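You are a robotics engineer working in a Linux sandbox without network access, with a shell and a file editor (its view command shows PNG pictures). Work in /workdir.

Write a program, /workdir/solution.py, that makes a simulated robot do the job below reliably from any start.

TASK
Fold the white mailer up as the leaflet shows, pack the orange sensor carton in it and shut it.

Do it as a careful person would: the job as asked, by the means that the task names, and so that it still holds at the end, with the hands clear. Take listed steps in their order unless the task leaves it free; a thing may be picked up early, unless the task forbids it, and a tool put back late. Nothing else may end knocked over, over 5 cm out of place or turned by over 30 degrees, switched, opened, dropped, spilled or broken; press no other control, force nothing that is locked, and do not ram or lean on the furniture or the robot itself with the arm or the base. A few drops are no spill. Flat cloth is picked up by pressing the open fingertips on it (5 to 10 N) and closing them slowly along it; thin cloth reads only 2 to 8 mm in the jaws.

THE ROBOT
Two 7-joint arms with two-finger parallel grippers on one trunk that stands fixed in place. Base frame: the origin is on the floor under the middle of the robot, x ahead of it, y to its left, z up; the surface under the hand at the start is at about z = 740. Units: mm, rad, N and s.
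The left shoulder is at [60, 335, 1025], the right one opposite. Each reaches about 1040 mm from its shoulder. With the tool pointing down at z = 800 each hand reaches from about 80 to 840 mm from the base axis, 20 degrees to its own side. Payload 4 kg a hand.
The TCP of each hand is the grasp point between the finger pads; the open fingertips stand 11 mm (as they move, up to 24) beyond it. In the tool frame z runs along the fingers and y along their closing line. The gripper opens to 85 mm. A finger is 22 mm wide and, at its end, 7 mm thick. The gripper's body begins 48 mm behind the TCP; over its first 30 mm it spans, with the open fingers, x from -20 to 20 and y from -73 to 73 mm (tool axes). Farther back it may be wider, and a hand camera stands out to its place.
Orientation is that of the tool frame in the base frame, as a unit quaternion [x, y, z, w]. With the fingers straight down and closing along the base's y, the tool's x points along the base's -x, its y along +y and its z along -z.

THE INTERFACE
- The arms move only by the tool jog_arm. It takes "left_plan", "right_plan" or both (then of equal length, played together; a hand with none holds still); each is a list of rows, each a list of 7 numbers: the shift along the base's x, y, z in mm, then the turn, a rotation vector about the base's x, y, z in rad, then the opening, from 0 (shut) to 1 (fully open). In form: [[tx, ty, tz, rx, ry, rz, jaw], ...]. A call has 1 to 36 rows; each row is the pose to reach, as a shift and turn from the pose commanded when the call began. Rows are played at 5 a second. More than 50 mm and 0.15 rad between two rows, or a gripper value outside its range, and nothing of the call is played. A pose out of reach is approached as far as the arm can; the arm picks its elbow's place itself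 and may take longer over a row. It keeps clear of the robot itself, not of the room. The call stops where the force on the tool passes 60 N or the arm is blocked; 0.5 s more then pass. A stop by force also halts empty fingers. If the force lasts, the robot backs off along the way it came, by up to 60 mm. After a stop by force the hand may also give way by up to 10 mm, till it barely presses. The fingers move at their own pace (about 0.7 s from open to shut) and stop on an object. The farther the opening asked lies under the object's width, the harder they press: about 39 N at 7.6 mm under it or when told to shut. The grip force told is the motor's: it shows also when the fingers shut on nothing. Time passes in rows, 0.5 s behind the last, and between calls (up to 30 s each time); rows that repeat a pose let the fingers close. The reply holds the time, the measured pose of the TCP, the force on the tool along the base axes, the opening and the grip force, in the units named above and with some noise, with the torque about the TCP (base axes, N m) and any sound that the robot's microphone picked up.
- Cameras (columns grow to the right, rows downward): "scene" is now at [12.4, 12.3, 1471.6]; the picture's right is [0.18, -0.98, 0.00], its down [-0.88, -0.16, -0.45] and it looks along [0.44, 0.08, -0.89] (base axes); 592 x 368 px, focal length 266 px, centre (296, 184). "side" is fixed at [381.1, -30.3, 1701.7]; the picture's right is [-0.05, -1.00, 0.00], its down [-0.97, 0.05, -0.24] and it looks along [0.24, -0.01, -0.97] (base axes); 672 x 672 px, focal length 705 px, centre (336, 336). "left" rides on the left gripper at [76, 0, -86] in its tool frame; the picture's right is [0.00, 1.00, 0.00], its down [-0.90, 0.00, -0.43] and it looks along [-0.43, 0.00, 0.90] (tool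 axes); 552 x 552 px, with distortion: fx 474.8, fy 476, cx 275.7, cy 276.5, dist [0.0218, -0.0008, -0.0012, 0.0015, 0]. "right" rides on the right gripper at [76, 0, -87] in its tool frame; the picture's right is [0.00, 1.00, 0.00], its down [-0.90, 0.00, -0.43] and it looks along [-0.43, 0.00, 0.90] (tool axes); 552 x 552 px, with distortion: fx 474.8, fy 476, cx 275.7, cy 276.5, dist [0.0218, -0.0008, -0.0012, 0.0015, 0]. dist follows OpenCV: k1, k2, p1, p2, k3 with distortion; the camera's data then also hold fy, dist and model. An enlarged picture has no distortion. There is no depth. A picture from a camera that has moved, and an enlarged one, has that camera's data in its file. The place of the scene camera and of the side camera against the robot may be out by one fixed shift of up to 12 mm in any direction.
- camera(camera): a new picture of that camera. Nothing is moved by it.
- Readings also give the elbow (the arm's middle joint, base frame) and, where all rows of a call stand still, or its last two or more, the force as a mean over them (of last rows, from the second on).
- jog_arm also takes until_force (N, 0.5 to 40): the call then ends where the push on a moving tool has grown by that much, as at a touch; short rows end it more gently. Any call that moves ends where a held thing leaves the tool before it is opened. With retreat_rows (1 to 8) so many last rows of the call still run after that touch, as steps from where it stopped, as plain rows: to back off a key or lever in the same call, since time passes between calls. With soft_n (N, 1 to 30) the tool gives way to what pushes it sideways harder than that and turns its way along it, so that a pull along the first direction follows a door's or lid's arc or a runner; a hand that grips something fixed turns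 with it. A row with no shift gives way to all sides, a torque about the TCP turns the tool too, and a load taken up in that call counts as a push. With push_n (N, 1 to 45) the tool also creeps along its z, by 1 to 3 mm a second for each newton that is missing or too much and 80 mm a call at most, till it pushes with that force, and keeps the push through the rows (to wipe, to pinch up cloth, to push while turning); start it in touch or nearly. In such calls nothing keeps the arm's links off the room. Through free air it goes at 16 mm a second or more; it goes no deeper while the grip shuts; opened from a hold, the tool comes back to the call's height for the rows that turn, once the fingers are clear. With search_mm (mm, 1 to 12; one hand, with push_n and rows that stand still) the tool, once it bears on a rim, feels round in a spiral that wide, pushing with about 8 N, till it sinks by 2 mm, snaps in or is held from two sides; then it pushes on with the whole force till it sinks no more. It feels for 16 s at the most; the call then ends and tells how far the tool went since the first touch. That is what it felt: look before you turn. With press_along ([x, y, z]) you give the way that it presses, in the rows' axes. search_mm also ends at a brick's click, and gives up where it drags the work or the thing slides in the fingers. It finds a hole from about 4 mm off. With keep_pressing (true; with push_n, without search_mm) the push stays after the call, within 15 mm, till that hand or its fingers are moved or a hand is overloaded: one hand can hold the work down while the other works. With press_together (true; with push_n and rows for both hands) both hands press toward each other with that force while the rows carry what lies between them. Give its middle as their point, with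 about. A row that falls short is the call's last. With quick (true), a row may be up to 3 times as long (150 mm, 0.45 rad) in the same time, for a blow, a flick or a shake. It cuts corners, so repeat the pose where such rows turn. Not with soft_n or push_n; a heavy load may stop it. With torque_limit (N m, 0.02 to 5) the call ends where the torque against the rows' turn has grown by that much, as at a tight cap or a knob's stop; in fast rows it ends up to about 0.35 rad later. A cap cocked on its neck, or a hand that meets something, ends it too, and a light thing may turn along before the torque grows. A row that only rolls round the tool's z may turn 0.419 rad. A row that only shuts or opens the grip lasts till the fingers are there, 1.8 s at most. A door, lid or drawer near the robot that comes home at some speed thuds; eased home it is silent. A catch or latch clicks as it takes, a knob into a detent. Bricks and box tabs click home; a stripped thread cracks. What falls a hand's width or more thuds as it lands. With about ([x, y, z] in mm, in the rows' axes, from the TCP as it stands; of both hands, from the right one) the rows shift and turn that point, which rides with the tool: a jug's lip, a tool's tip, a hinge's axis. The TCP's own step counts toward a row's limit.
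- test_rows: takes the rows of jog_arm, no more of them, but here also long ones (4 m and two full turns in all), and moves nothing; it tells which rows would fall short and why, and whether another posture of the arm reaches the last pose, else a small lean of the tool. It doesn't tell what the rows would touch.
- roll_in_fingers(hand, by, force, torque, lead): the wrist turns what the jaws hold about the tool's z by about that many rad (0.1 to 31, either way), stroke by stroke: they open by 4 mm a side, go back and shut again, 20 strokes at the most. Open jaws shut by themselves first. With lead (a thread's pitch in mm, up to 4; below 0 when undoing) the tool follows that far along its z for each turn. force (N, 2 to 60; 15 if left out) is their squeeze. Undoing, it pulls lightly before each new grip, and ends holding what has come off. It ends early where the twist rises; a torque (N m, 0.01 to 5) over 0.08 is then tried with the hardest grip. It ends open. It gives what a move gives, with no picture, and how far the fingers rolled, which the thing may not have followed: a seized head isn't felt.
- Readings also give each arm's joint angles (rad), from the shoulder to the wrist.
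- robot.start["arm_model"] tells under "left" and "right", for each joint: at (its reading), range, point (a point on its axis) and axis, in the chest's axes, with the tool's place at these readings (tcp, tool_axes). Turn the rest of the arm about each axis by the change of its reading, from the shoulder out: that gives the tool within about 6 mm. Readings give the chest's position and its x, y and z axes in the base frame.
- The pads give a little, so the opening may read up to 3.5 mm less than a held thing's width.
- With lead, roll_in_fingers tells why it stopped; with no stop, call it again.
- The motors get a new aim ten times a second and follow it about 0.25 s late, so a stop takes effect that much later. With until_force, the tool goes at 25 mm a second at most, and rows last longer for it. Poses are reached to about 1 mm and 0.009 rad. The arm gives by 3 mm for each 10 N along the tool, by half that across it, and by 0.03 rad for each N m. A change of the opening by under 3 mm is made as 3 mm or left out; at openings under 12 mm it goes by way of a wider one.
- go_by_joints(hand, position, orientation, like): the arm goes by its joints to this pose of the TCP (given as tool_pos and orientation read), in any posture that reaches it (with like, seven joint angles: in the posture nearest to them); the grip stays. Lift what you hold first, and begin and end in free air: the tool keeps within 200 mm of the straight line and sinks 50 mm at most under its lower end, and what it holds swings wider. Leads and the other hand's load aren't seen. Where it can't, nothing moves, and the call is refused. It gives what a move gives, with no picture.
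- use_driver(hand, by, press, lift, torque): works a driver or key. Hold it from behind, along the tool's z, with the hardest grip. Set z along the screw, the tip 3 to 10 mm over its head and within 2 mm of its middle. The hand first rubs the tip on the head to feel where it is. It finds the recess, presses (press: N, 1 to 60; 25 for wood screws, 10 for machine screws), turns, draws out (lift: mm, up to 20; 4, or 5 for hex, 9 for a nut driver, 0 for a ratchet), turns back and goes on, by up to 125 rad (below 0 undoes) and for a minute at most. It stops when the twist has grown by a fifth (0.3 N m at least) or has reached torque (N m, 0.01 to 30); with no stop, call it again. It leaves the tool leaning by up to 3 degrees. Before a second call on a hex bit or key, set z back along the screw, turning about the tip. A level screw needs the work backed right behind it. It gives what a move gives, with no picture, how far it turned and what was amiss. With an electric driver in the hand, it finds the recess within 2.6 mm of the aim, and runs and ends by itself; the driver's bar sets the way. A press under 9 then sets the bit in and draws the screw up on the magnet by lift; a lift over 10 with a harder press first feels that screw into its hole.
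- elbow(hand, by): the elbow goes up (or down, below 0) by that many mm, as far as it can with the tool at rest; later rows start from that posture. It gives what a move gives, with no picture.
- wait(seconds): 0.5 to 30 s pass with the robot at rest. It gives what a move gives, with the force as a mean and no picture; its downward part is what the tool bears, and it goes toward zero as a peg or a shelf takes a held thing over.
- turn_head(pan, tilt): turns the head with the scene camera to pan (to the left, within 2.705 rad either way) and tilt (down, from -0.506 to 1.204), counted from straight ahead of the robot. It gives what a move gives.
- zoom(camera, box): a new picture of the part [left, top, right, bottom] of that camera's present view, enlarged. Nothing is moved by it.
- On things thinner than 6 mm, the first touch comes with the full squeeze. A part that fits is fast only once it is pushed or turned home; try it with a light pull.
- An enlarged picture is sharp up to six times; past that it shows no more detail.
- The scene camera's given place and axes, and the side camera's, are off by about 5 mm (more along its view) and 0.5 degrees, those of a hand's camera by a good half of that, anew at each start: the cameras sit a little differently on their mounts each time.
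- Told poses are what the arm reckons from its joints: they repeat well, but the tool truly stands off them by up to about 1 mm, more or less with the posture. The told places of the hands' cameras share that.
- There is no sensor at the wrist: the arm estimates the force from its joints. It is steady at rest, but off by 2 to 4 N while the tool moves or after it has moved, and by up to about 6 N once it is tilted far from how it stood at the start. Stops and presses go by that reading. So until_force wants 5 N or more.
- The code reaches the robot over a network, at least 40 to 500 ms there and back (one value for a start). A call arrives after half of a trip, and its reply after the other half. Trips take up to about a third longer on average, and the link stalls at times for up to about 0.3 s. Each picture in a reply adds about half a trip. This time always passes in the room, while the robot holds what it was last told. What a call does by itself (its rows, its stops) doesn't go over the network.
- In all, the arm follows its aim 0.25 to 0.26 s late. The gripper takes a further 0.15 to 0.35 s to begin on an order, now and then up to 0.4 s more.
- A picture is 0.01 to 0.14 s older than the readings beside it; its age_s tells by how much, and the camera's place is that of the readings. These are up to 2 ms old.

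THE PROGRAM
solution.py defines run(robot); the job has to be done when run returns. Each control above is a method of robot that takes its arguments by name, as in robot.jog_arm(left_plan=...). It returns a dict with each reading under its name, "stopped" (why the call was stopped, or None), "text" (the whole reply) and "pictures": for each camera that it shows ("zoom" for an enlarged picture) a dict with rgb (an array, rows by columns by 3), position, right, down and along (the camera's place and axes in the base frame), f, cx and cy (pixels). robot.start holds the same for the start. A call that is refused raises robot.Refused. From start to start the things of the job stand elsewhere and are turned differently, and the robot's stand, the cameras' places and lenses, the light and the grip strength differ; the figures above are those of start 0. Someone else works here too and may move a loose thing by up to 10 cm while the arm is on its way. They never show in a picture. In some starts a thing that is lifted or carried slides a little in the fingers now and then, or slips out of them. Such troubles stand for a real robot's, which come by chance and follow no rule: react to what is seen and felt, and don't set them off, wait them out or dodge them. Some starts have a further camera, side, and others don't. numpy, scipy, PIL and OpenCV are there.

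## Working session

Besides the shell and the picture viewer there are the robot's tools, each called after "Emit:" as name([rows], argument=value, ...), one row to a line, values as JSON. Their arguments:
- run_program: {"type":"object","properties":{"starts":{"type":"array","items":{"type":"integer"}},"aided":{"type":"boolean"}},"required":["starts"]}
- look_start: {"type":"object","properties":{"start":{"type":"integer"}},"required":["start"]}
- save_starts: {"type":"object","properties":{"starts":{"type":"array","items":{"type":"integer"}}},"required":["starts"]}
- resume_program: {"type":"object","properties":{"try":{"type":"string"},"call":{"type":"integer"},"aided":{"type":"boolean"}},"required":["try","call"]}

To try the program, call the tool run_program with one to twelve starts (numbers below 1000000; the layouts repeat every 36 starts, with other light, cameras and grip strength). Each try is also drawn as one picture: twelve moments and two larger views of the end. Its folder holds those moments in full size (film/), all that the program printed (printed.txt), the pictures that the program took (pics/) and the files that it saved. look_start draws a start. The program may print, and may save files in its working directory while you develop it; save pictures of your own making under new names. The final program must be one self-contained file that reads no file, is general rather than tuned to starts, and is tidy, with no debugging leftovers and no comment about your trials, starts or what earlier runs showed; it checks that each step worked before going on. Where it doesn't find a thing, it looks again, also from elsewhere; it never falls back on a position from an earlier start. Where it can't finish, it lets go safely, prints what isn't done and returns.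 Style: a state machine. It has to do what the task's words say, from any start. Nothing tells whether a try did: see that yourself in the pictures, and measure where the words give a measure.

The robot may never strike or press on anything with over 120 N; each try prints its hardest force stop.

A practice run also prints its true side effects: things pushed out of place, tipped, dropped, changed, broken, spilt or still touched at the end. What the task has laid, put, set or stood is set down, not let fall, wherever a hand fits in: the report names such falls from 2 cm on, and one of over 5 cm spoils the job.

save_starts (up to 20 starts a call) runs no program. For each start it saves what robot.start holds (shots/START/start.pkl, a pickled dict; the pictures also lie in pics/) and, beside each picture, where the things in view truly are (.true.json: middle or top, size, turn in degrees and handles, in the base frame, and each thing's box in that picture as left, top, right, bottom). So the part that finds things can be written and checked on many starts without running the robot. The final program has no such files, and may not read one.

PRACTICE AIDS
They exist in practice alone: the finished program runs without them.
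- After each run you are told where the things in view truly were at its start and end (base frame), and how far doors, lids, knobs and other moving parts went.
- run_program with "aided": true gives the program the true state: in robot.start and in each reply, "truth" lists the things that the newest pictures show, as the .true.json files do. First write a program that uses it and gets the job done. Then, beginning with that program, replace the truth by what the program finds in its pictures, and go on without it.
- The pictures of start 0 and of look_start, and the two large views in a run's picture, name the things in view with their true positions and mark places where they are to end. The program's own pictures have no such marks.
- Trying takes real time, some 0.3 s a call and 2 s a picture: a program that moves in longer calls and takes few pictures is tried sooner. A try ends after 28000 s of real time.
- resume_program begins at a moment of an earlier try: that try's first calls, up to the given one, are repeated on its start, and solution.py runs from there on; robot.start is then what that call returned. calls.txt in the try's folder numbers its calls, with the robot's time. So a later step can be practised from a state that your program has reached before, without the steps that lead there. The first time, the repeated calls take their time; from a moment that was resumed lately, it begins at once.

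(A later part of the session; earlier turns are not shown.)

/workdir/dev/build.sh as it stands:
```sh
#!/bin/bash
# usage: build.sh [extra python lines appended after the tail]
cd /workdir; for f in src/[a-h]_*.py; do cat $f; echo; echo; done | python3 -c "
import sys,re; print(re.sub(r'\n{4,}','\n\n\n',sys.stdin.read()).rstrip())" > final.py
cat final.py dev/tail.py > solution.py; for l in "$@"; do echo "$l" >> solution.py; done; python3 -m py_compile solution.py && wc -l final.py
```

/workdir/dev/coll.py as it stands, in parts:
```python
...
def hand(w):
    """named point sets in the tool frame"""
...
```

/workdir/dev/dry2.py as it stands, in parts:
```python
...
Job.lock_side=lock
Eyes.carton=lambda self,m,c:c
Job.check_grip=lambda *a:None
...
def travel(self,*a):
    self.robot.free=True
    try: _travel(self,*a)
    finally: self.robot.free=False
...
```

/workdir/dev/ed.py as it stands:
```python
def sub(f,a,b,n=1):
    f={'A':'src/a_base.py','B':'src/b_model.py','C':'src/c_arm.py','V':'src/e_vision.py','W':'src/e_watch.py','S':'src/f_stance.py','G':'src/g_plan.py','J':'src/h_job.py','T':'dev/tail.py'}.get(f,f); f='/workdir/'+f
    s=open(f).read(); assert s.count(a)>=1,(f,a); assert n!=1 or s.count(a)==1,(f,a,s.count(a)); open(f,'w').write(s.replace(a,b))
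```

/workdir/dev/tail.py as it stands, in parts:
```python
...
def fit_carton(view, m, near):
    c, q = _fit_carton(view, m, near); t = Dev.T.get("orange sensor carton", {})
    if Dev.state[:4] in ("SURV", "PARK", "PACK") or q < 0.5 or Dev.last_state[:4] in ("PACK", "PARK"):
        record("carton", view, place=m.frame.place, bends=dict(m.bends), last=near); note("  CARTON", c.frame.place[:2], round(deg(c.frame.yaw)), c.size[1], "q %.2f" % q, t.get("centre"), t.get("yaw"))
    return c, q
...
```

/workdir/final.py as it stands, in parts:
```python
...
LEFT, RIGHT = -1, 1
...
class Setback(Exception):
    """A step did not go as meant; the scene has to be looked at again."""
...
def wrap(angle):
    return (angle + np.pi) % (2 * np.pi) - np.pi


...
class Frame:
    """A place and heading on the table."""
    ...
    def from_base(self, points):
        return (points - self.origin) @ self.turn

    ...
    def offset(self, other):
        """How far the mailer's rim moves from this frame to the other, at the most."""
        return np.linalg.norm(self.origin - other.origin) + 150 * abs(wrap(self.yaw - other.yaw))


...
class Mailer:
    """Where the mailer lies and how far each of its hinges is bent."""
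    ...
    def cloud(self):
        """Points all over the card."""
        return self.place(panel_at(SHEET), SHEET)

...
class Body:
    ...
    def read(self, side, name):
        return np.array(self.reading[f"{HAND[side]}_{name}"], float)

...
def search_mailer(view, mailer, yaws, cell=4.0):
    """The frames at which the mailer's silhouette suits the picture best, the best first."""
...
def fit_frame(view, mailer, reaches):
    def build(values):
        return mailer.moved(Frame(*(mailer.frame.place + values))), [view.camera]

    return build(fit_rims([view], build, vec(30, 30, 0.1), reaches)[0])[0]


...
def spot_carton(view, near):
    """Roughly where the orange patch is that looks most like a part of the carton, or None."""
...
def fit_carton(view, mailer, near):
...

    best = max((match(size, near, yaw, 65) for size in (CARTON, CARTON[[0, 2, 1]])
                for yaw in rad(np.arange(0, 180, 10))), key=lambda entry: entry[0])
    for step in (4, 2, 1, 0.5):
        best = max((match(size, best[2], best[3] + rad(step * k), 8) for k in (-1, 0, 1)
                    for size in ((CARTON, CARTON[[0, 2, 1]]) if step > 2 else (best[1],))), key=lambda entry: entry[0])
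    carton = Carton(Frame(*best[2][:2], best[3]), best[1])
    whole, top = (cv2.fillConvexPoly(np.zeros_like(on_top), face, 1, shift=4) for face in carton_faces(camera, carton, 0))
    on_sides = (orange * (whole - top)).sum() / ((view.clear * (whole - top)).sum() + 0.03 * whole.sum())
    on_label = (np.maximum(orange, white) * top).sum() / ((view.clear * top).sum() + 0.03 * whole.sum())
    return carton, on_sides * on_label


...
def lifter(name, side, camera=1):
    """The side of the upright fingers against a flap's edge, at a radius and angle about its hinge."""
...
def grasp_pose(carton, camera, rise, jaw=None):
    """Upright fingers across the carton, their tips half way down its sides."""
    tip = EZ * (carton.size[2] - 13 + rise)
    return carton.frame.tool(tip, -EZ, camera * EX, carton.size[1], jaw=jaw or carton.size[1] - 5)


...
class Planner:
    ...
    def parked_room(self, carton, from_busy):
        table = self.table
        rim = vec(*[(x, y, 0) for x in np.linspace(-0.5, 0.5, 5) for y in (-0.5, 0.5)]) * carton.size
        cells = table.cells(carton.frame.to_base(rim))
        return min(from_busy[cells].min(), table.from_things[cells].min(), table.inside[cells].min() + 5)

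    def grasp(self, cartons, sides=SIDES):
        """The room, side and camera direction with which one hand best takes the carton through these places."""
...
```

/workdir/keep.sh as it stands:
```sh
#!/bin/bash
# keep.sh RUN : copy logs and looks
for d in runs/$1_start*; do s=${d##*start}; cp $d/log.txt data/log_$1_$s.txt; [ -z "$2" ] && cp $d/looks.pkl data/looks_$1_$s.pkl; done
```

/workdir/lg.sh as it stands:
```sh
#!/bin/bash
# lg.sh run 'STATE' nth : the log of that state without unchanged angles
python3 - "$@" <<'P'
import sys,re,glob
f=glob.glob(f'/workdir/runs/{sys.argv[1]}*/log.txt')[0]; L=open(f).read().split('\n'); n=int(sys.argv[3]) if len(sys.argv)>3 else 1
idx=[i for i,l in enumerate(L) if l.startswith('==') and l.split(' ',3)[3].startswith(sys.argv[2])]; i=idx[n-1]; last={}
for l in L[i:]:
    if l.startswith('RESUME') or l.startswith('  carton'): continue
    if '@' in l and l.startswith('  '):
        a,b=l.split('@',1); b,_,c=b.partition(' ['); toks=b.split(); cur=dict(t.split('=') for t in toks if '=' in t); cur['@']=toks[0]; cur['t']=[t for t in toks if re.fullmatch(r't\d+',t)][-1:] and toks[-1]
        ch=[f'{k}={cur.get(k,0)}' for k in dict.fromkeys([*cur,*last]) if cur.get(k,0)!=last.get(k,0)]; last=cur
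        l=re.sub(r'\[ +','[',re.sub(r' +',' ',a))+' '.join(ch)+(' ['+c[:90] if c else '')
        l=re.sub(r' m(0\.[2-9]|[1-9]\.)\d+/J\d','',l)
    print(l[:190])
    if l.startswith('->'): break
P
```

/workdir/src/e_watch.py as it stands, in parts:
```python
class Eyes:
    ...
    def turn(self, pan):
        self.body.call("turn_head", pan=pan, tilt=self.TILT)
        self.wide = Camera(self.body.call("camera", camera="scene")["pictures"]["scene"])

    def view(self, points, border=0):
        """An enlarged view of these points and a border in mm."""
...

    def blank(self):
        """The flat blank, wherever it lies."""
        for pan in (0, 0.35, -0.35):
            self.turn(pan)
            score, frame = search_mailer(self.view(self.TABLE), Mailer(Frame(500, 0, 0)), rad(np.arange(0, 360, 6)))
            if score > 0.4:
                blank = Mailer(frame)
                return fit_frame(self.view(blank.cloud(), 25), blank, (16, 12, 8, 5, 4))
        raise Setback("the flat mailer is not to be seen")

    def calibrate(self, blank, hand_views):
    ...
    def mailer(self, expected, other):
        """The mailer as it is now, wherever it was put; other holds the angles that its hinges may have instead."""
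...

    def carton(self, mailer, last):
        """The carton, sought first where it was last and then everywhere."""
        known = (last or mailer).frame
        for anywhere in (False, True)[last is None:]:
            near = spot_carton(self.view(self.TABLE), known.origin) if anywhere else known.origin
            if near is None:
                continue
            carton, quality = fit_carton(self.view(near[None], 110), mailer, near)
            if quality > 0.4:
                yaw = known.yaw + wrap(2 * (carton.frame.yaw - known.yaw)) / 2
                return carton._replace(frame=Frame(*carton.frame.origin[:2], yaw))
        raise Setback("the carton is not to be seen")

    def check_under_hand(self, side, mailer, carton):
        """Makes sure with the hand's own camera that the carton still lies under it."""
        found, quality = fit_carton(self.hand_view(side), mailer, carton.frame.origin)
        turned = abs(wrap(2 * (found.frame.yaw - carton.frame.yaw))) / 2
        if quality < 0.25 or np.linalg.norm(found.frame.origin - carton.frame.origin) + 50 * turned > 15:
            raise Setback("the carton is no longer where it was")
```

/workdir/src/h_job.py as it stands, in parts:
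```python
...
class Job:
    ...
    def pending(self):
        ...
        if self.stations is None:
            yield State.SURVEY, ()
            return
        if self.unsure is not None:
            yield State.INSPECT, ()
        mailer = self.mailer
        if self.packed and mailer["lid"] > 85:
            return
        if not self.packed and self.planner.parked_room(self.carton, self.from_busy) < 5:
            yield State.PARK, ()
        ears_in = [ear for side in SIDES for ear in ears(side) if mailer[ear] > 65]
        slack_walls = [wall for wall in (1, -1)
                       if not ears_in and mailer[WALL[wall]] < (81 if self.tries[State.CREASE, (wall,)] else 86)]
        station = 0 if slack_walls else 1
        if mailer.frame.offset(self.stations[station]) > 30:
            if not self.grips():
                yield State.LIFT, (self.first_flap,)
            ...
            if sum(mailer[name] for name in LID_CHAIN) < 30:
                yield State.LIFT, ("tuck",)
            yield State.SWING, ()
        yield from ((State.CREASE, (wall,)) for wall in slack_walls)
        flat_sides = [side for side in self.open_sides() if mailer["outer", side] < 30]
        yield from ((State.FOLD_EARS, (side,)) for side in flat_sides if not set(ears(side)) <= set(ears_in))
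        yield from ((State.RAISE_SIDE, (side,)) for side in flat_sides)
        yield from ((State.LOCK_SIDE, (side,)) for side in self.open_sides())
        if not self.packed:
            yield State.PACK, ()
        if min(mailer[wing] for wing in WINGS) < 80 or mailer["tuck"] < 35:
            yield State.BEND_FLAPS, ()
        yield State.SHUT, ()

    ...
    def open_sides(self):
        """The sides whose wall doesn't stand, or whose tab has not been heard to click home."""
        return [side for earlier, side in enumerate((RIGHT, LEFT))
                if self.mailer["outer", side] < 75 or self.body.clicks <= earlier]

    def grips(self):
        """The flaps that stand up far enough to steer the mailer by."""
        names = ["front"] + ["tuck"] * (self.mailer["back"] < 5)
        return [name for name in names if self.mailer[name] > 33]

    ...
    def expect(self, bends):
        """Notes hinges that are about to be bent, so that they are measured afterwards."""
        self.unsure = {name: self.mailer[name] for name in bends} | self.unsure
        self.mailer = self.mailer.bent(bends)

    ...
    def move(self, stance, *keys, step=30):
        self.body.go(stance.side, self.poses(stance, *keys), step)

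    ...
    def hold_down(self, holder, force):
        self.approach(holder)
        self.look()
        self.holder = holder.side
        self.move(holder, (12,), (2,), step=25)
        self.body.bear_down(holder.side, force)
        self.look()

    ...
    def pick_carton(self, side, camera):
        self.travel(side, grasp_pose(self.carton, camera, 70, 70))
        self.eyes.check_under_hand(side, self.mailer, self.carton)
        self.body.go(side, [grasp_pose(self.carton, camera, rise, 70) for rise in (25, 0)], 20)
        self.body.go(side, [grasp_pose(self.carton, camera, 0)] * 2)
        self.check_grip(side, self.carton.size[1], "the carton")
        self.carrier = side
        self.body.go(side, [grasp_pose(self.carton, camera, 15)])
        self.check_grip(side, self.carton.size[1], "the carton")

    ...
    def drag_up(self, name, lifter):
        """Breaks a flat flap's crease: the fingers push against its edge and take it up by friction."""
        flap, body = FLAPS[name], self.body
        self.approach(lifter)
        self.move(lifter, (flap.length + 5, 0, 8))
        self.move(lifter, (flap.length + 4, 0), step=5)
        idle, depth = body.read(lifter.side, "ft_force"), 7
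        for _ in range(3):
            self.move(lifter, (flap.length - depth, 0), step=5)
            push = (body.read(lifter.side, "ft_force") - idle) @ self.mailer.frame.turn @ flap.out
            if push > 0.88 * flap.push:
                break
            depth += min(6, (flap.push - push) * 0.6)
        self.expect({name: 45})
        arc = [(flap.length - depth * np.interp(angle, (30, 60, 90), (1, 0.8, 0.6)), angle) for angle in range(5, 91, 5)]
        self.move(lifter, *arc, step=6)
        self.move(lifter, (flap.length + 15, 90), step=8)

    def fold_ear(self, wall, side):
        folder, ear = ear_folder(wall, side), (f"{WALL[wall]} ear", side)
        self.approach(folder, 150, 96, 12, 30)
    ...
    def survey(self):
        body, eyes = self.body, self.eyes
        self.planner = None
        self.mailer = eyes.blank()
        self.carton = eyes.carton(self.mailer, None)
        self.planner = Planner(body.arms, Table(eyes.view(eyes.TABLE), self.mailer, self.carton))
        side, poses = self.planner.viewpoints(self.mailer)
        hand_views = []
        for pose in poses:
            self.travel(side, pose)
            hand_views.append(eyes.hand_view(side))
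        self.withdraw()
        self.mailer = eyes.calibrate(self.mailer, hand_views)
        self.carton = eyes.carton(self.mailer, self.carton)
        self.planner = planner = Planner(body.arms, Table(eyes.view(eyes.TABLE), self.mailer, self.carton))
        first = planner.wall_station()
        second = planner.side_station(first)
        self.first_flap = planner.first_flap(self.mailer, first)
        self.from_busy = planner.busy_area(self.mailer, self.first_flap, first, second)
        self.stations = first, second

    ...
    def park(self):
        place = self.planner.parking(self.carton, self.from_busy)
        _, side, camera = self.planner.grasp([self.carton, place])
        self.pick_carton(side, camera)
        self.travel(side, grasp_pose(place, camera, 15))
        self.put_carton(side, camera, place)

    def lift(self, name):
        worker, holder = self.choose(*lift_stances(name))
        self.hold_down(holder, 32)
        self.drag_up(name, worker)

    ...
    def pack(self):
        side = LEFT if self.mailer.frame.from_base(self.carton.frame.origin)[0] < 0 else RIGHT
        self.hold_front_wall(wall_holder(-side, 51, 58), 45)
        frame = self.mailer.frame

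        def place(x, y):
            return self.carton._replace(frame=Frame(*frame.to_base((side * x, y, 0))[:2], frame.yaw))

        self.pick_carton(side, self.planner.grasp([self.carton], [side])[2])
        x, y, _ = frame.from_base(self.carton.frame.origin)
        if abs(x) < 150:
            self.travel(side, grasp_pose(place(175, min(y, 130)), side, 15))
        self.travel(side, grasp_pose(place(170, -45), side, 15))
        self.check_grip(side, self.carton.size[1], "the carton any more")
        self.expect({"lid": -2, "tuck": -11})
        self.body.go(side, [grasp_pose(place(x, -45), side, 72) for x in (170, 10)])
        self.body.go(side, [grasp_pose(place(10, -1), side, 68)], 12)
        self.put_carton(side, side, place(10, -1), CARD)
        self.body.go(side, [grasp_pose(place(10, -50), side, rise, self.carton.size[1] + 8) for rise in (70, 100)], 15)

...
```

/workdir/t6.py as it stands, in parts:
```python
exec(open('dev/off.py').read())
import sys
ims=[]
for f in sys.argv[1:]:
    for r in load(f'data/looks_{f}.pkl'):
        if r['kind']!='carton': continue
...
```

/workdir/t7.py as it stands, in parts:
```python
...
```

View /workdir/pics/v.png

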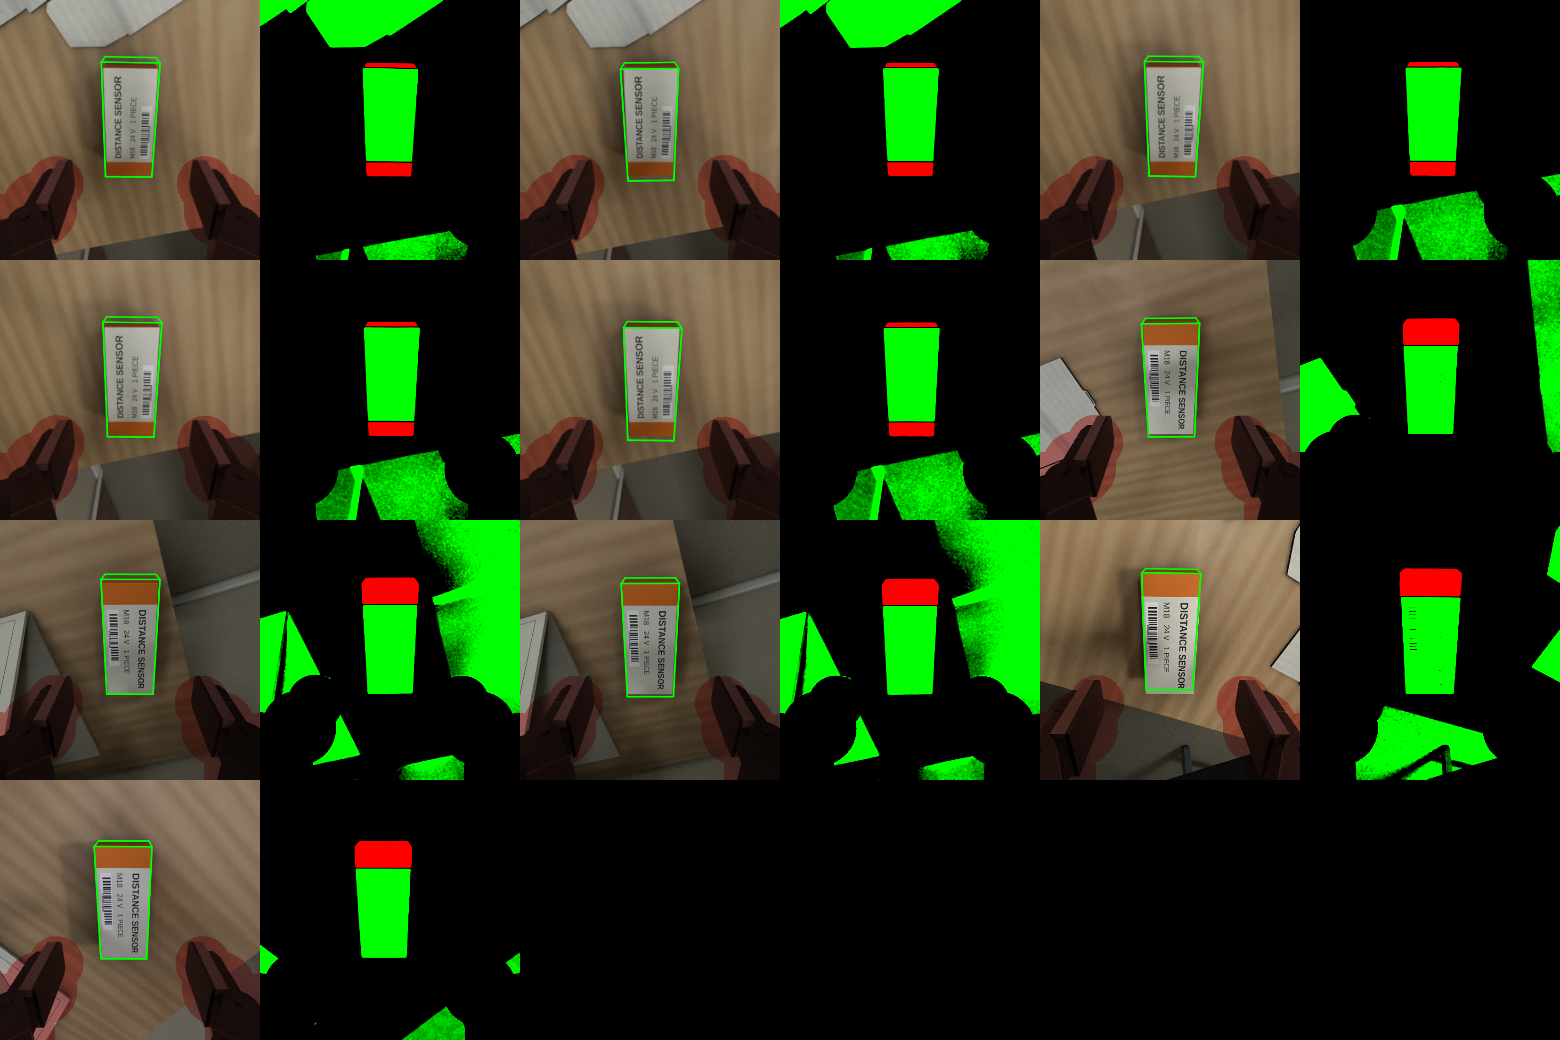

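```bash
cd /workdir; python3 - <<'P'
exec(open('dev/ed.py').read())
sub('V','''    on_sides = (orange * (whole - top)).sum() / ((view.clear * (whole - top)).sum() + 0.03 * whole.sum())
    on_label = (np.maximum(orange, white) * top).sum() / ((view.clear * top).sum() + 0.03 * whole.sum())
    return carton, on_sides * on_label
''','''    covered = (np.maximum(orange, white * top) * whole).sum() / ((view.clear + 0.02) * whole).sum()
    return carton, covered * min(1, (orange * whole).sum() / (0.06 * whole.sum()))
''')
sub('J','''        names = ["front"] + ["tuck"] * (self.mailer["back"] < 5)
''','''        names = ["front", "tuck"] if self.mailer["back"] < 5 else ["front"]
''')
P
OMP_NUM_THREADS=1 python3 t7.py 053_0 053_14 053_19 053_33 053_25 053_7| awk '{print $(NF-3)}' | tr '\n' ' ';  OMP_NUM_THREADS=1 python3 t6.py 052_0 052_19 052_33 052_4 052_20 052_25 | awk '{print $3,$(NF-2)}' | sort | tr '\n' ';'; grep -n "bool\|\] \* (" src/*.py | head -20
```

```text
0.86 0.87 0.86 [133.59 0.88 0.91 0.9 [98.92 0.97 [123.39 [131.51 0.95 0.93 INSPECT 0.86;INSPECT 0.86;INSPECT 0.88;INSPECT 0.88;INSPECT 0.88;INSPECT 0.88;INSPECT 0.89;INSPECT 0.89;INSPECT 0.89;INSPECT 0.89;INSPECT 0.89;INSPECT 0.89;INSPECT 0.9;INSPECT 0.9;INSPECT 0.91;INSPECT 0.91;INSPECT 0.92;INSPECT 0.92;PACK 0.0;PACK 0.0;PACK 0.89;PACK 0.9;PACK 0.91;PACK 0.91;PACK 0.93;PARK 0.89;PARK 0.9;PARK 0.91;PARK 0.92;PARK 0.93;SURVEY 0.9;SURVEY 0.91;SURVEY 0.91;SURVEY 0.91;SURVEY 0.91;SURVEY 0.91;SURVEY 0.92;SURVEY 0.92;SURVEY 0.92;SURVEY 0.93;SURVEY 0.94;SURVEY 0.94;src/c_arm.py:221:            way = [a] * (a is not start) + way + [goal] * (b is not goal)
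src/e_vision.py:57:                radius = camera.focal[0] * (ball[3] + 2) / depth * (distance / depth) ** 0.5
src/e_vision.py:99:        normals = unit((along - at_near)[:, ::-1] * (1, -1) + 1e-9)
src/e_watch.py:51:        shapes = [expected] + [expected.bent(other)] * bool(other)
```

```bash
cd /workdir; ./lg.sh 053_start25 "LIFT front" 1 | cut -c1-150; ./lg.sh 053_start25 "LIFT front" 2 | tail -12| cut -c1-150; for s in 0 14 25; do grep "^->" data/log_053_$s.txt | awk '{printf "%s %s; ", $2, $3}'; echo; done
```

```text
== 33 64 LIFT front
 34 73 L(0 1 -1|0.0) R(-0 0 1|30.2) l[-52 34 99] @=635,-168,-59.0 t=t0
 35 74 L(-1 2 1|0.0) R(-0 -0 1|30.2) l[28 23 75] 
  glance err -1.4,0.3,-0.6 {} share 0.99 views 1 cpu 0.1
 37 76 L(0 0 1|0.0) R(0 0 0|30.2) l[28 24 7] 
 38 78 L(-4 4 18|0.0) R(-0 -0 0|30.2) l[29 24 4] @=636,-168,-59.0
  glance err -0.6,-0.2,-0.6 {} share 0.99 views 1 cpu 0.1
 40 85 L(-8 6 30|0.0) R(1 -1 0|0.0) r[28 -123 70] @=637,-169,-60.0
 41 86 L(-8 6 30|0.0) R(0 -1 1|0.0) r[28 -123 7] 
 42 88 L(-7 6 30|0.0) R(0 -1 3|0.0) r[28 -122 0] 
 43 89 L(-6 5 29|0.0) R(-9 -6 5|0.0) r[28 -117 0] 
 44 90 L(-4 5 30|0.0) R(-11 -8 7|0.0) r[29 -115 0] @=638,-169,-60.0
 45 91 L(-4 5 31|0.0) R(-12 -8 7|0.0) r[29 -114 0] @=639,-169,-60.0
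 46 96 L(-1 6 31|0.0) R(0 -2 -0|0.0) r[28 -62 46] @=644,-167,-60.0
 47 98 L(-1 6 31|0.0) R(-0 -1 -1|0.0) r[29 -62 69] 
== 47 98 WITHDRAW
 48 100 L(-0 2 1|0.0) R(-1 -1 -1|0.0) l[-20 49 52] @=638,-164,-60.0
 49 106 L(-1 1 0|29.9) R(0 -0 -0|29.9) l[-544 97 254] r[86 -281 257] 
 50 108 L(-0 1 -2|29.9) R(1 0 -0|29.9) l[-599 102 276] r[91 -304 277] 
== 50 108 INSPECT
  mailer err -0.7,0.9,0.1 {} share 1.00,1.00 views 1 cpu 0.7
->  LIFT front @638,-163,-59.9  
 62 134 L(-8 6 30|0.0) R(-8 -4 4|0.0) r[29 -117 0] 
 63 135 L(-6 5 31|0.0) R(-11 -8 6|0.0) r[29 -115 0] @=643,-166,-60.0
 64 136 L(-4 4 29|0.0) R(-12 -8 8|0.0) r[30 -113 0] @=645,-165,-60.0
 65 141 L(-2 4 31|0.0) R(-4 -3 0|0.0) r[29 -65 45] fr=80 @=648,-164,-60.0
 66 142 L(-2 4 31|0.0) R(1 0 -0|0.0) r[29 -63 69] fr=40
== 66 142 WITHDRAW
 67 145 L(-0 1 2|0.0) R(1 -0 0|0.0) l[-19 48 50] fr=39 @=642,-160,-60.0
 68 151 L(-2 3 -0|29.9) R(1 -1 -1|29.9) l[-543 89 255] r[89 -285 258] 
 69 153 L(-1 2 -0|29.9) R(1 -0 1|29.9) l[-598 93 277] r[95 -308 277] 
== 69 153 INSPECT
  mailer err -0.7,0.5,-0.2 {} share 0.99,0.99 views 1 cpu 0.7
->  LIFT front @642,-159,-60.2 fr=39 
SURVEY @541,-113,-163.2; PARK @541,-113,-163.2; PARK @540,-113,-163.2; LIFT front; STEER 0; LIFT tuck; SWING @434,-41,-89.3; CREASE 1; CREASE -1; FOLD_EARS 1; FOLD_EARS -1; RAISE_SIDE 1; RAISE_SIDE -1; LOCK_SIDE 1; LOCK_SIDE -1; PACK @442,-43,-90.2; PACK @442,-43,-90.0; PACK @444,-42,-89.6; BEND_FLAPS @446,-44,-90.1; SHUT @448,-45,-89.9; 
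SURVEY @671,-84,142.1; PARK @671,-84,142.1; LIFT tuck; STEER 0; LIFT front; SWING @422,-37,-90.0; CREASE 1; CREASE -1; FOLD_EARS 1; FOLD_EARS -1; RAISE_SIDE 1; RAISE_SIDE -1; LOCK_SIDE 1; LOCK_SIDE -1; PACK @430,-31,-88.6; PACK @431,-31,-88.5; BEND_FLAPS @433,-33,-89.1; SHUT @434,-33,-89.1; 
SURVEY @635,-167,-59.6; PARK @635,-167,-59.6; LIFT front; LIFT front; STEER 0; LIFT tuck; SWING @421,1,-89.5; CREASE 1; CREASE -1; FOLD_EARS 1; FOLD_EARS -1; RAISE_SIDE 1; RAISE_SIDE -1; LOCK_SIDE 1; LOCK_SIDE -1; PACK @430,4,-89.7; BEND_FLAPS @431,3,-89.0; SHUT @432,3,-89.1; 
```

```bash
cd /workdir; ./lg.sh 053_start25 "BEND" 1 | cut -c1-150; ./lg.sh 053_start25 "SHUT" 1 | cut -c1-150
```

```text
== 356 907 BEND_FLAPS
 357 914 L(1 2 0|54.4) R(1 1 -0|31.0) l[-159 52 116] fr=90 ba=89 li=-2 tu=-12 Lfe=89 Lbe=89 Lo=90 Lr=92 Li=87 Rfe=89 Rbe=89 Ro=90 Rr=93 Ri=86 @=430,2,
  glance err -1.9,0.0,0.3 {} share 0.89 views 1 cpu 0.1
 359 919 L(-0 -0 0|2.9) R(1 1 -0|31.0) l[-52 52 118] ba=90 @=431,1,-90.0 li=0
 360 923 L(0 1 0|2.9) R(-1 -2 -0|31.0) r[160 90 117] 
 361 925 L(-0 0 0|2.9) R(-1 -3 0|31.0) r[106 92 116] 
 362 928 L(-2 4 1|3.2) R(-1 -6 0|31.7) r[78 43 116] Rw=96 @=430,4,-91.0
 363 930 L(0 4 1|2.9) R(-1 -4 -1|21.6) r[54 44 117] Rw=145 @=432,3,-90.0
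 364 932 L(0 5 -0|2.9) R(-2 -5 -1|7.2) r[50 50 116] Rw=172 @=431,3,-90.0
 365 935 L(-1 1 1|40.0) R(-1 -2 -1|7.2) l[-150 52 118] @=431,4,-90.0
 366 937 L(1 2 2|32.0) R(-1 -2 -1|7.2) l[-160 91 118] 
 367 939 L(0 1 1|32.0) R(-1 -1 -1|7.2) l[-106 91 116] 
 368 942 L(2 4 1|32.0) R(-3 -5 0|7.6) l[-78 42 116] Lw=90 @=429,0,-88.0
 369 944 L(-1 3 1|21.2) R(-1 -5 -1|7.2) l[-55 43 116] Lw=140 @=431,2,-90.0
 370 945 L(-1 4 1|6.8) R(-1 -5 -1|7.2) l[-50 50 117] Lw=172 @=430,2,-90.0
 371 948 L(-1 0 0|6.8) R(-0 -1 -0|34.6) r[150 43 117] Rw=103 @=430,1,-89.0
 372 954 L(-0 1 -0|6.8) R(1 0 0|0.0) r[0 90 235] @=431,0,-89.0
 373 955 L(-1 1 -0|6.8) R(2 -1 1|0.0) r[1 61 188] tu=8
 374 959 L(-2 0 -0|7.2) R(2 -0 6|0.0) r[0 17 149] tu=103 @=431,1,-90.0
 375 961 L(1 1 -0|6.8) R(-1 -1 1|0.0) r[1 25 225] tu=52 @=430,1,-89.0
 376 964 L(-1 2 1|33.8) R(-1 -1 1|0.0) l[-151 43 117] Lw=104 @=431,2,-89.0
== 376 964 WITHDRAW
 377 969 L(-2 2 1|29.9) R(1 0 2|29.9) l[-395 -7 276] r[404 -12 277] 
== 377 969 INSPECT
  mailer err -1.1,0.0,0.0 {} share 0.79,0.71 views 1 cpu 2.4
->  BEND_FLAPS @431,3,-89.0 fr=90 ba=91 tu=52 Lfe=92 Lbe=92 Lo=88 Lr=92 Li=87 Lw=103 Rfe=91 Rbe=93 Ro=89 Rr=92 Ri=87 Rw=103 packed
== 378 969 SHUT
 379 976 L(-0 1 0|65.9) R(0 -0 2|29.9) l[-95 -6 126] fr=90 ba=90 tu=52 Lfe=89 Lbe=89 Lo=90 Lr=92 Li=87 Lw=104 Rfe=89 Rbe=89 Ro=90 Rr=93 Ri=86 Rw=103 @
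  glance err -1.0,0.1,0.1 {} share 0.80 views 1 cpu 0.1
 381 978 L(-2 0 -0|65.9) R(0 -0 2|29.9) l[-95 -5 58] 
 382 980 L(-3 1 21|68.0) R(0 -0 2|29.9) l[-94 -4 53] Lfe=90 Lbe=90 Lw=103
  glance err -0.8,-0.1,0.1 {} share 0.83 views 1 cpu 0.1
 384 985 L(-3 2 24|68.0) R(-0 -2 -0|61.9) r[0 92 220] 
 385 986 L(-4 2 25|68.0) R(0 -1 1|61.9) r[0 92 181] 
 386 988 L(-3 2 25|68.0) R(2 -1 -0|61.9) r[0 59 172] li=4 tu=53
 387 990 L(-4 2 25|68.0) R(1 -0 3|61.9) r[0 49 164] li=7 tu=65
 388 992 L(-4 2 25|68.0) R(0 -1 4|61.9) r[0 36 153] ba=91 li=12 tu=80
 389 993 L(-3 2 25|68.0) R(-1 -1 5|62.3) r[1 17 134] li=26 tu=93 @=431,1,-89.0
 390 995 L(-3 3 25|68.0) R(-4 -0 6|62.6) r[0 2 109] li=42 tu=107
 391 997 L(-4 2 25|68.0) R(-5 -0 4|62.6) r[0 -3 92] ba=90 li=54 tu=115
 392 998 L(-3 2 25|68.0) R(-5 -1 4|62.6) r[0 -6 78] ba=89 li=64 tu=116
 393 1000 L(-3 2 25|68.0) R(-4 -1 8|63.7) r[0 -7 70] li=66 @=432,1,-89.0
 394 1002 L(-3 2 25|68.0) R(0 -1 5|63.4) r[0 -9 70] ba=90 li=65 tu=114
 395 1004 L(-3 2 25|68.0) R(2 -1 8|65.9) r[0 -12 69] ba=91 tu=108
 396 1005 L(-3 2 24|68.0) R(4 -1 6|70.9) r[0 -16 64] li=75 tu=101 Ri=87
 397 1007 L(-3 2 24|68.0) R(4 -1 6|70.9) r[0 -18 60] li=84 tu=95
 398 1008 L(-3 2 24|68.0) R(3 -2 6|70.6) r[0 -19 56] fr=89 li=91 tu=88
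 399 1015 L(-3 2 24|68.0) R(3 -2 6|70.6) 
 400 1016 L(-3 2 24|68.0) R(-0 -1 2|69.5) r[1 -21 64] 
 401 1019 L(-3 2 24|68.0) R(-0 -1 0|69.5) r[0 -21 221] 
== 401 1019 WITHDRAW
 402 1020 L(-0 0 1|65.5) R(-0 -1 0|69.5) l[-109 -4 90] Lbe=89 ['stopped in row 4 (left hand): the held thing left the tool; the commanded pose is now 
 403 1022 L(0 2 0|65.5) R(-0 -1 1|69.5) l[-130 -5 141] 
 404 1026 L(0 1 -1|29.5) R(-0 -1 -1|29.5) l[-397 -4 276] r[403 -18 276] 
== 404 1026 INSPECT
  mailer err -2.0,0.0,-0.1 {} share 0.90,0.85 views 1 cpu 2.0
->  SHUT @432,3,-89.1 fr=89 ba=91 li=92 tu=83 Lfe=92 Lbe=92 Lo=89 Lr=92 Li=87 Lw=100 Rfe=91 Rbe=93 Ro=88 Rr=92 Ri=87 Rw=100 packed
```

```bash
cd /workdir; python3 - <<'P'
exec(open('dev/ed.py').read())
s=open('src/e_watch.py').read(); a=s.index('    def carton(self, mailer, last):')
s=s[:a]+'''    def carton(self, mailer, last, side=None):
        """The carton, or None; it is sought where it was last, then all over the view of the head or of this hand."""
        known = (last or mailer).frame
        hand_view = side and self.hand_view(side)
        for anywhere in (False, True)[last is None:]:
            near = spot_carton(hand_view or self.view(self.TABLE), known.origin) if anywhere else known.origin
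            if near is None:
                continue
            carton, quality = fit_carton(hand_view or self.view(near[None], 110), mailer, near)
            if quality > 0.75:
                yaw = known.yaw + wrap(2 * (carton.frame.yaw - known.yaw)) / 2
                return carton._replace(frame=Frame(*carton.frame.origin[:2], yaw))
        return None
'''
s=s.replace('''    def blank(self):
        """The flat blank, wherever it lies."""
        for pan in (0, 0.35, -0.35):
            self.turn(pan)
            score, frame = search_mailer(self.view(self.TABLE), Mailer(Frame(500, 0, 0)), rad(np.arange(0, 360, 6)))
            if score > 0.4:
                blank = Mailer(frame)
                return fit_frame(self.view(blank.cloud(), 25), blank, (16, 12, 8, 5, 4))
        raise Setback("the flat mailer is not to be seen")
''','''    def things(self):
        """The flat blank and the carton, wherever they lie."""
        for pan in (0, 0.35, -0.35):
            self.turn(pan)
            score, frame = search_mailer(self.view(self.TABLE), Mailer(Frame(500, 0, 0)), rad(np.arange(0, 360, 6)))
            if score > 0.4:
                blank = fit_frame(self.view(Mailer(frame).cloud(), 25), Mailer(frame), (16, 12, 8, 5, 4))
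                if carton := self.carton(blank, None):
                    return blank, carton
        raise Setback("the flat mailer and the carton are not both to be seen")
''')
open('src/e_watch.py','w').write(s)
sub('J','''        self.mailer = eyes.blank()
        self.carton = eyes.carton(self.mailer, None)
''','''        self.mailer, self.carton = eyes.things()
''')
sub('J','''        self.carton = eyes.carton(self.mailer, self.carton)
        self.planner = planner''','''        self.carton = eyes.carton(self.mailer, self.carton) or self.carton
        self.planner = planner''')
sub('J','''        if not self.packed:
            self.carton = self.eyes.carton(self.mailer, self.carton)
            inside = np.abs(self.mailer.frame.from_base(self.carton.frame.origin)[:2]) < (40, 25)
            self.packed = inside.all() and not self.open_sides()
''','''        if not self.packed and (carton := self.eyes.carton(self.mailer, self.carton)):
            inside = np.abs(self.mailer.frame.from_base(carton.frame.origin)[:2]) < (40, 30)
            self.carton, self.packed = carton, inside.all() and not self.open_sides()
''')
sub('J','''        self.travel(side, grasp_pose(self.carton, camera, 70, 70))
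        self.eyes.check_under_hand(side, self.mailer, self.carton)
''','''        before = self.carton
        for rise in (70, 230):
            self.travel(side, grasp_pose(before, camera, rise, 70))
            if carton := self.eyes.carton(self.mailer, before, side):
                break
        self.carton = carton or before
        if rise > 70 or carton.frame.offset(before.frame) > 30:
            raise Setback("the carton is no longer where it was")
''')
sub('J','''        if not self.packed and self.planner.parked_room(self.carton, self.from_busy) < 5:''','''        if self.open_sides() and self.planner.parked_room(self.carton, self.from_busy) < 5:''')
sub('J','''        side = LEFT if self.mailer.frame.from_base(self.carton.frame.origin)[0] < 0 else RIGHT
        self.hold_front_wall''','''        nearer = LEFT if self.mailer.frame.from_base(self.carton.frame.origin)[0] < 0 else RIGHT
        room, side, camera = self.planner.grasp([self.carton], [nearer])
        if room < 0:
            _, side, camera = self.planner.grasp([self.carton])
        self.hold_front_wall''')
sub('J','''        self.pick_carton(side, self.planner.grasp([self.carton], [side])[2])
''','''        self.pick_carton(side, camera)
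''')
sub('J','''        if abs(x) < 150:''','''        if side * x < 150:''')
sub('J','''        for _ in range(3):
            self.move(lifter, (flap.length - depth, 0), step=5)
            push = (body.read(lifter.side, "ft_force") - idle) @ self.mailer.frame.turn @ flap.out
            if push > 0.88 * flap.push:
                break
            depth += min(6, (flap.push - push) * 0.6)
        self.expect({name: 45})
        arc = [(flap.length - depth * np.interp(angle, (30, 60, 90), (1, 0.8, 0.6)), angle) for angle in range(5, 91, 5)]
''','''        self.expect({name: 45})
        for angle in (0, 0, 0, 4, 7):
            self.move(lifter, (flap.length - depth, angle), step=5)
            push = (body.read(lifter.side, "ft_force") - idle) @ self.mailer.frame.turn @ flap.out
            depth = min(depth + np.clip((0.94 * flap.push - push) * 0.6, 0, 5), 22)
        arc = [(flap.length - depth * np.interp(angle, (30, 60, 90), (1, 0.8, 0.6)), angle) for angle in range(10, 91, 5)]
''')
sub('J','''        self.hold_down(holder, 32)''','''        self.hold_down(holder, 35)''')
sub('dev/dry2.py','Eyes.carton=lambda self,m,c:c','Eyes.carton=lambda self,m,c,s=None:c')
sub('T','or q < 0.5 or','or q < 0.8 or')
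P
dev/build.sh; OMP_NUM_THREADS=1 timeout 500 python3 dev/dry2.py coarse 7 2>&1 | tail
```

```text
1868 final.py
--- 7 {}
end 785 cpu 10
```

Emit:
run_program(starts=[37,38,39,41,42,43,55,69,58,71,49,70], aided=true)

```text
start 37: the program ran to its end; ended at 162 s after 86 calls; force stops 0; side effects: none; picture: runs/054_start37/film.png
truly, at the start (base frame, mm): white mailer middle [568.0, -67.0, 741.0], turned -149.0 degrees; orange sensor carton middle [616.0, 205.0, 754.0], turned -42.0 degrees; white mailer inside top [570.0, -70.0, 743.0], turned -149.0 degrees; white mailer right back ear middle [517.0, -189.0, 741.0], turned to 0.0 degrees (shut 90.0, open 0.0); white mailer right lid wing middle [567.0, -251.0, 741.0], turned to 0.0 degrees (shut 90.0, open 0.0); white mailer right wall top middle [442.0, -143.0, 741.0], turned to -0.0 degrees (shut 90.0, open 0.0); white mailer right inner wall middle [417.0, -159.0, 741.0], turned to -0.0 degrees (shut 90.0, open 0.0); white mailer right outer wall middle [469.0, -127.0, 741.0], turned to -0.0 degrees (shut 90.0, open 0.0); white mailer back wall middle [609.0, -134.0, 741.0], turned to -0.0 degrees (shut 90.0, open 0.0); white mailer lid middle [649.0, -200.0, 741.0], turned to -0.0 degrees (shut 90.0, open 0.0); white mailer right front ear middle [436.0, -56.0, 741.0], turned to -0.0 degrees (shut 90.0, open 0.0); white mailer tuck flap middle [688.0, -263.0, 741.0], turned to -0.0 degrees (shut 90.0, open 0.0); white mailer front wall middle [527.0, 1.0, 741.0], turned to 0.0 degrees (shut 90.0, open 0.0); white mailer left lid wing middle [732.0, -150.0, 741.0], turned to 0.0 degrees (shut 90.0, open 0.0); white mailer left back ear middle [700.0, -77.0, 741.0], turned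 to 0.0 degrees (shut 90.0, open 0.0); white mailer left front ear middle [619.0, 56.0, 741.0], turned to -0.0 degrees (shut 90.0, open 0.0)
truly, at the end (base frame, mm): white mailer middle [449.0, 38.0, 742.0], turned -90.0 degrees; orange sensor carton middle [687.0, 157.0, 754.0], turned -43.0 degrees; white mailer inside top [453.0, 38.0, 743.0], turned -90.0 degrees; white mailer left inner wall middle [450.0, 215.0, 742.0], turned to -0.0 degrees (shut 90.0, open 0.0); white mailer left wall top middle [450.0, 185.0, 742.0], turned to -0.0 degrees (shut 90.0, open 0.0); white mailer left front ear middle [381.0, 146.0, 761.0], turned to 0.0 degrees (shut 90.0, open 0.0); white mailer left outer wall middle [450.0, 154.0, 742.0], turned to 0.0 degrees (shut 90.0, open 0.0); white mailer right inner wall middle [449.0, -139.0, 742.0], turned to -0.0 degrees (shut 90.0, open 0.0); white mailer left back ear middle [527.0, 145.0, 742.0], turned to 0.2 degrees (shut 90.0, open 0.0); white mailer right wall top middle [449.0, -109.0, 742.0], turned to -0.0 degrees (shut 90.0, open 0.0); white mailer right front ear middle [380.0, -69.0, 761.0], turned to 0.0 degrees (shut 90.0, open 0.0); white mailer right outer wall middle [449.0, -78.0, 742.0], turned to 0.0 degrees (shut 90.0, open 0.0); white mailer left lid wing middle [607.0, 135.0, 742.0], turned to 0.2 degrees (shut 90.0, open 0.0)
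truly, parts that move: white mailer right back ear turns from 90 (shut) to 0 (open) degrees: 0 at the start, 0 to 0.1 on the way, 0.1 at the end; white mailer right lid wing turns from 90 (shut) to 0 (open) degrees: 0 at the start, 0 to 0 on the way, -0 at the end; white mailer right wall top turns from 90 (shut) to 0 (open) degrees: -0 at the start, -0 to -0 on the way, -0 at the end; white mailer right inner wall turns from 90 (shut) to 0 (open) degrees: -0 at the start, -0 to -0 on the way, -0 at the end; white mailer right outer wall turns from 90 (shut) to 0 (open) degrees: -0 at the start, -0 to 0.7 on the way, 0 at the end; white mailer back wall turns from 90 (shut) to 0 (open) degrees: -0 at the start, -0 to 4.2 on the way, 0.2 at the end; white mailer lid turns from 90 (shut) to 0 (open) degrees: -0 at the start, -0.1 to 1.7 on the way, 0.3 at the end; white mailer right front ear turns from 90 (shut) to 0 (open) degrees: -0 at the start, -0 to -0 on the way, 0 at the end
Setback while trying to put the carton out of the way: the fingers don't have the carton
Setback while trying to lift a flap: the hands can't get at the mailer
Setback while trying to lift a flap: the hands can't get at the mailer
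Setback while trying to lift a flap: the hands can't get at the mailer
Setback while trying to lift a flap: the hands can't get at the mailer
Setback while trying to lift a flap: the hands can't get at the mailer
Not done: lift a flap; raise the back wall; crease a wall till it stands; fold the ears in; raise a side wall; roll a side wall over into its slot; pack the carton; bend the wings and the tuck flap; shut the lid
t=160 LIFT tuck {"LIFT('tuck',)": 6} @449,38,-90.0 fr=48

start 38: the program ran to its end; ended at 928 s after 393 calls; force stops 1, the hardest at 60 N; side effects: none; picture: runs/054_start38/film.png
truly, at the start (base frame, mm): white mailer middle [578.0, -102.0, 741.0], turned -55.0 degrees; orange sensor carton middle [385.0, -15.0, 754.0], turned -9.0 degrees; white mailer inside top [582.0, -100.0, 743.0], turned -55.0 degrees; white mailer right front ear middle [576.0, -235.0, 741.0], turned to -0.0 degrees (shut 90.0, open 0.0); white mailer left inner wall middle [477.0, 43.0, 741.0], turned to -0.0 degrees (shut 90.0, open 0.0); white mailer left wall top middle [494.0, 18.0, 741.0], turned to -0.0 degrees (shut 90.0, open 0.0); white mailer right inner wall middle [679.0, -248.0, 741.0], turned to -0.0 degrees (shut 90.0, open 0.0); white mailer left outer wall middle [512.0, -7.0, 741.0], turned to -0.0 degrees (shut 90.0, open 0.0); white mailer right wall top middle [662.0, -223.0, 741.0], turned to -0.0 degrees (shut 90.0, open 0.0); white mailer left front ear middle [453.0, -59.0, 741.0], turned to -0.0 degrees (shut 90.0, open 0.0); white mailer left back ear middle [581.0, 30.0, 741.0], turned to 0.0 degrees (shut 90.0, open 0.0); white mailer right outer wall middle [645.0, -198.0, 741.0], turned to -0.0 degrees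 (shut 90.0, open 0.0); white mailer front wall middle [514.0, -147.0, 741.0], turned to 0.0 degrees (shut 90.0, open 0.0); white mailer left lid wing middle [652.0, 67.0, 741.0], turned to 0.0 degrees (shut 90.0, open 0.0); blue patch lead middle [831.0, -390.0, 742.0]; white mailer back wall middle [643.0, -57.0, 741.0], turned to -0.0 degrees (shut 90.0, open 0.0)
truly, at the end (base frame, mm): white mailer middle [443.0, -42.0, 741.0], turned -91.0 degrees; orange sensor carton middle [441.0, -52.0, 757.0], turned -90.0 degrees; white mailer inside top [447.0, -42.0, 743.0], turned -91.0 degrees; white mailer right wall top middle [442.0, -127.0, 796.0], turned to 93.2 degrees (shut 90.0, open 0.0); white mailer right outer wall middle [442.0, -131.0, 769.0], turned to 89.5 degrees (shut 90.0, open 0.0); white mailer right front ear middle [412.0, -127.0, 768.0], turned to 89.4 degrees (shut 90.0, open 0.0); white mailer right inner wall middle [442.0, -124.0, 769.0], turned to 86.0 degrees (shut 90.0, open 0.0); white mailer right back ear middle [470.0, -128.0, 767.0], turned to 89.5 degrees (shut 90.0, open 0.0); white mailer right lid wing middle [442.0, -115.0, 775.0], turned to 103.1 degrees (shut 90.0, open 0.0); white mailer left wall top middle [443.0, 43.0, 796.0], turned to 93.2 degrees (shut 90.0, open 0.0); white mailer lid middle [443.0, -42.0, 794.0], turned to 91.3 degrees (shut 90.0, open 0.0); white mailer left outer wall middle [443.0, 46.0, 769.0], turned to 89.5 degrees (shut 90.0, open 0.0); white mailer left front ear middle [414.0, 43.0, 768.0], turned to 89.4 degrees (shut 90.0, open 0.0)
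truly, parts that move: white mailer right front ear turns from 90 (shut) to 0 (open) degrees: -0 at the start, -44.1 to 172 on the way, 89.4 at the end; white mailer left inner wall turns from 90 (shut) to 0 (open) degrees: -0 at the start, -0 to 108.7 on the way, 86 at the end; white mailer left wall top turns from 90 (shut) to 0 (open) degrees: -0 at the start, -2.5 to 97.2 on the way, 93.2 at the end; white mailer right inner wall turns from 90 (shut) to 0 (open) degrees: -0 at the start, -0 to 108.7 on the way, 86 at the end; white mailer left outer wall turns from 90 (shut) to 0 (open) degrees: -0 at the start, -0.1 to 90.6 on the way, 89.5 at the end; white mailer right wall top turns from 90 (shut) to 0 (open) degrees: -0 at the start, -2.4 to 94 on the way, 93.2 at the end; white mailer left front ear turns from 90 (shut) to 0 (open) degrees: -0 at the start, -44.1 to 172 on the way, 89.4 at the end; white mailer left back ear turns from 90 (shut) to 0 (open) degrees: 0 at the start, -39.7 to 172 on the way, 89.4 at the end
Setback while trying to raise a side wall: stopped in row 5 (right hand): the force on the tool passed its limit at 60 N (the readings are from after the stop)
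The carton is packed and the mailer is shut.
t=928 SHUT {} @443,-42,-91.0 fr=89 ba=91 li=91 tu=88 Lfe=89 Lbe=89 Lo=90 Lr=93 Li=86 Lw=103 Rfe=89 Rbe=90 Ro=90 Rr=93 Ri=86 Rw=103

start 39: the program ran to its end; ended at 860 s after 395 calls; force stops 0; side effects: none; picture: runs/054_start39/film.png
truly, at the start (base frame, mm): white mailer middle [536.0, -125.0, 741.0], turned 66.0 degrees; orange sensor carton middle [526.0, 137.0, 754.0], turned -70.0 degrees; white mailer inside top [532.0, -123.0, 743.0], turned 66.0 degrees; white mailer left inner wall middle [464.0, -287.0, 741.0], turned to -0.0 degrees (shut 90.0, open 0.0); white mailer left wall top middle [476.0, -259.0, 741.0], turned to -0.0 degrees (shut 90.0, open 0.0); white mailer left front ear middle [563.0, -255.0, 741.0], turned to -0.0 degrees (shut 90.0, open 0.0); white mailer left outer wall middle [489.0, -231.0, 741.0], turned to -0.0 degrees (shut 90.0, open 0.0); white mailer left back ear middle [421.0, -192.0, 741.0], turned to 0.0 degrees (shut 90.0, open 0.0); white mailer front wall middle [608.0, -157.0, 741.0], turned to 0.0 degrees (shut 90.0, open 0.0); white mailer right lid wing middle [432.0, 27.0, 741.0], turned to 0.0 degrees (shut 90.0, open 0.0); white mailer right back ear middle [509.0, 5.0, 741.0], turned to 0.0 degrees (shut 90.0, open 0.0); white mailer left lid wing middle [353.0, -150.0, 741.0], turned to 0.0 degrees (shut 90.0, open 0.0); white mailer back wall middle [464.0, -93.0, 741.0], turned to -0.0 degrees (shut 90.0, open 0.0); white mailer right inner wall middle [608.0, 37.0, 741.0], turned to -0.0 degrees (shut 90.0, open 0.0); white mailer right wall top middle [596.0, 9.0, 741.0], turned to -0.0 degrees (shut 90.0, open 0.0); white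 mailer lid middle [393.0, -61.0, 741.0], turned to -0.0 degrees (shut 90.0, open 0.0)
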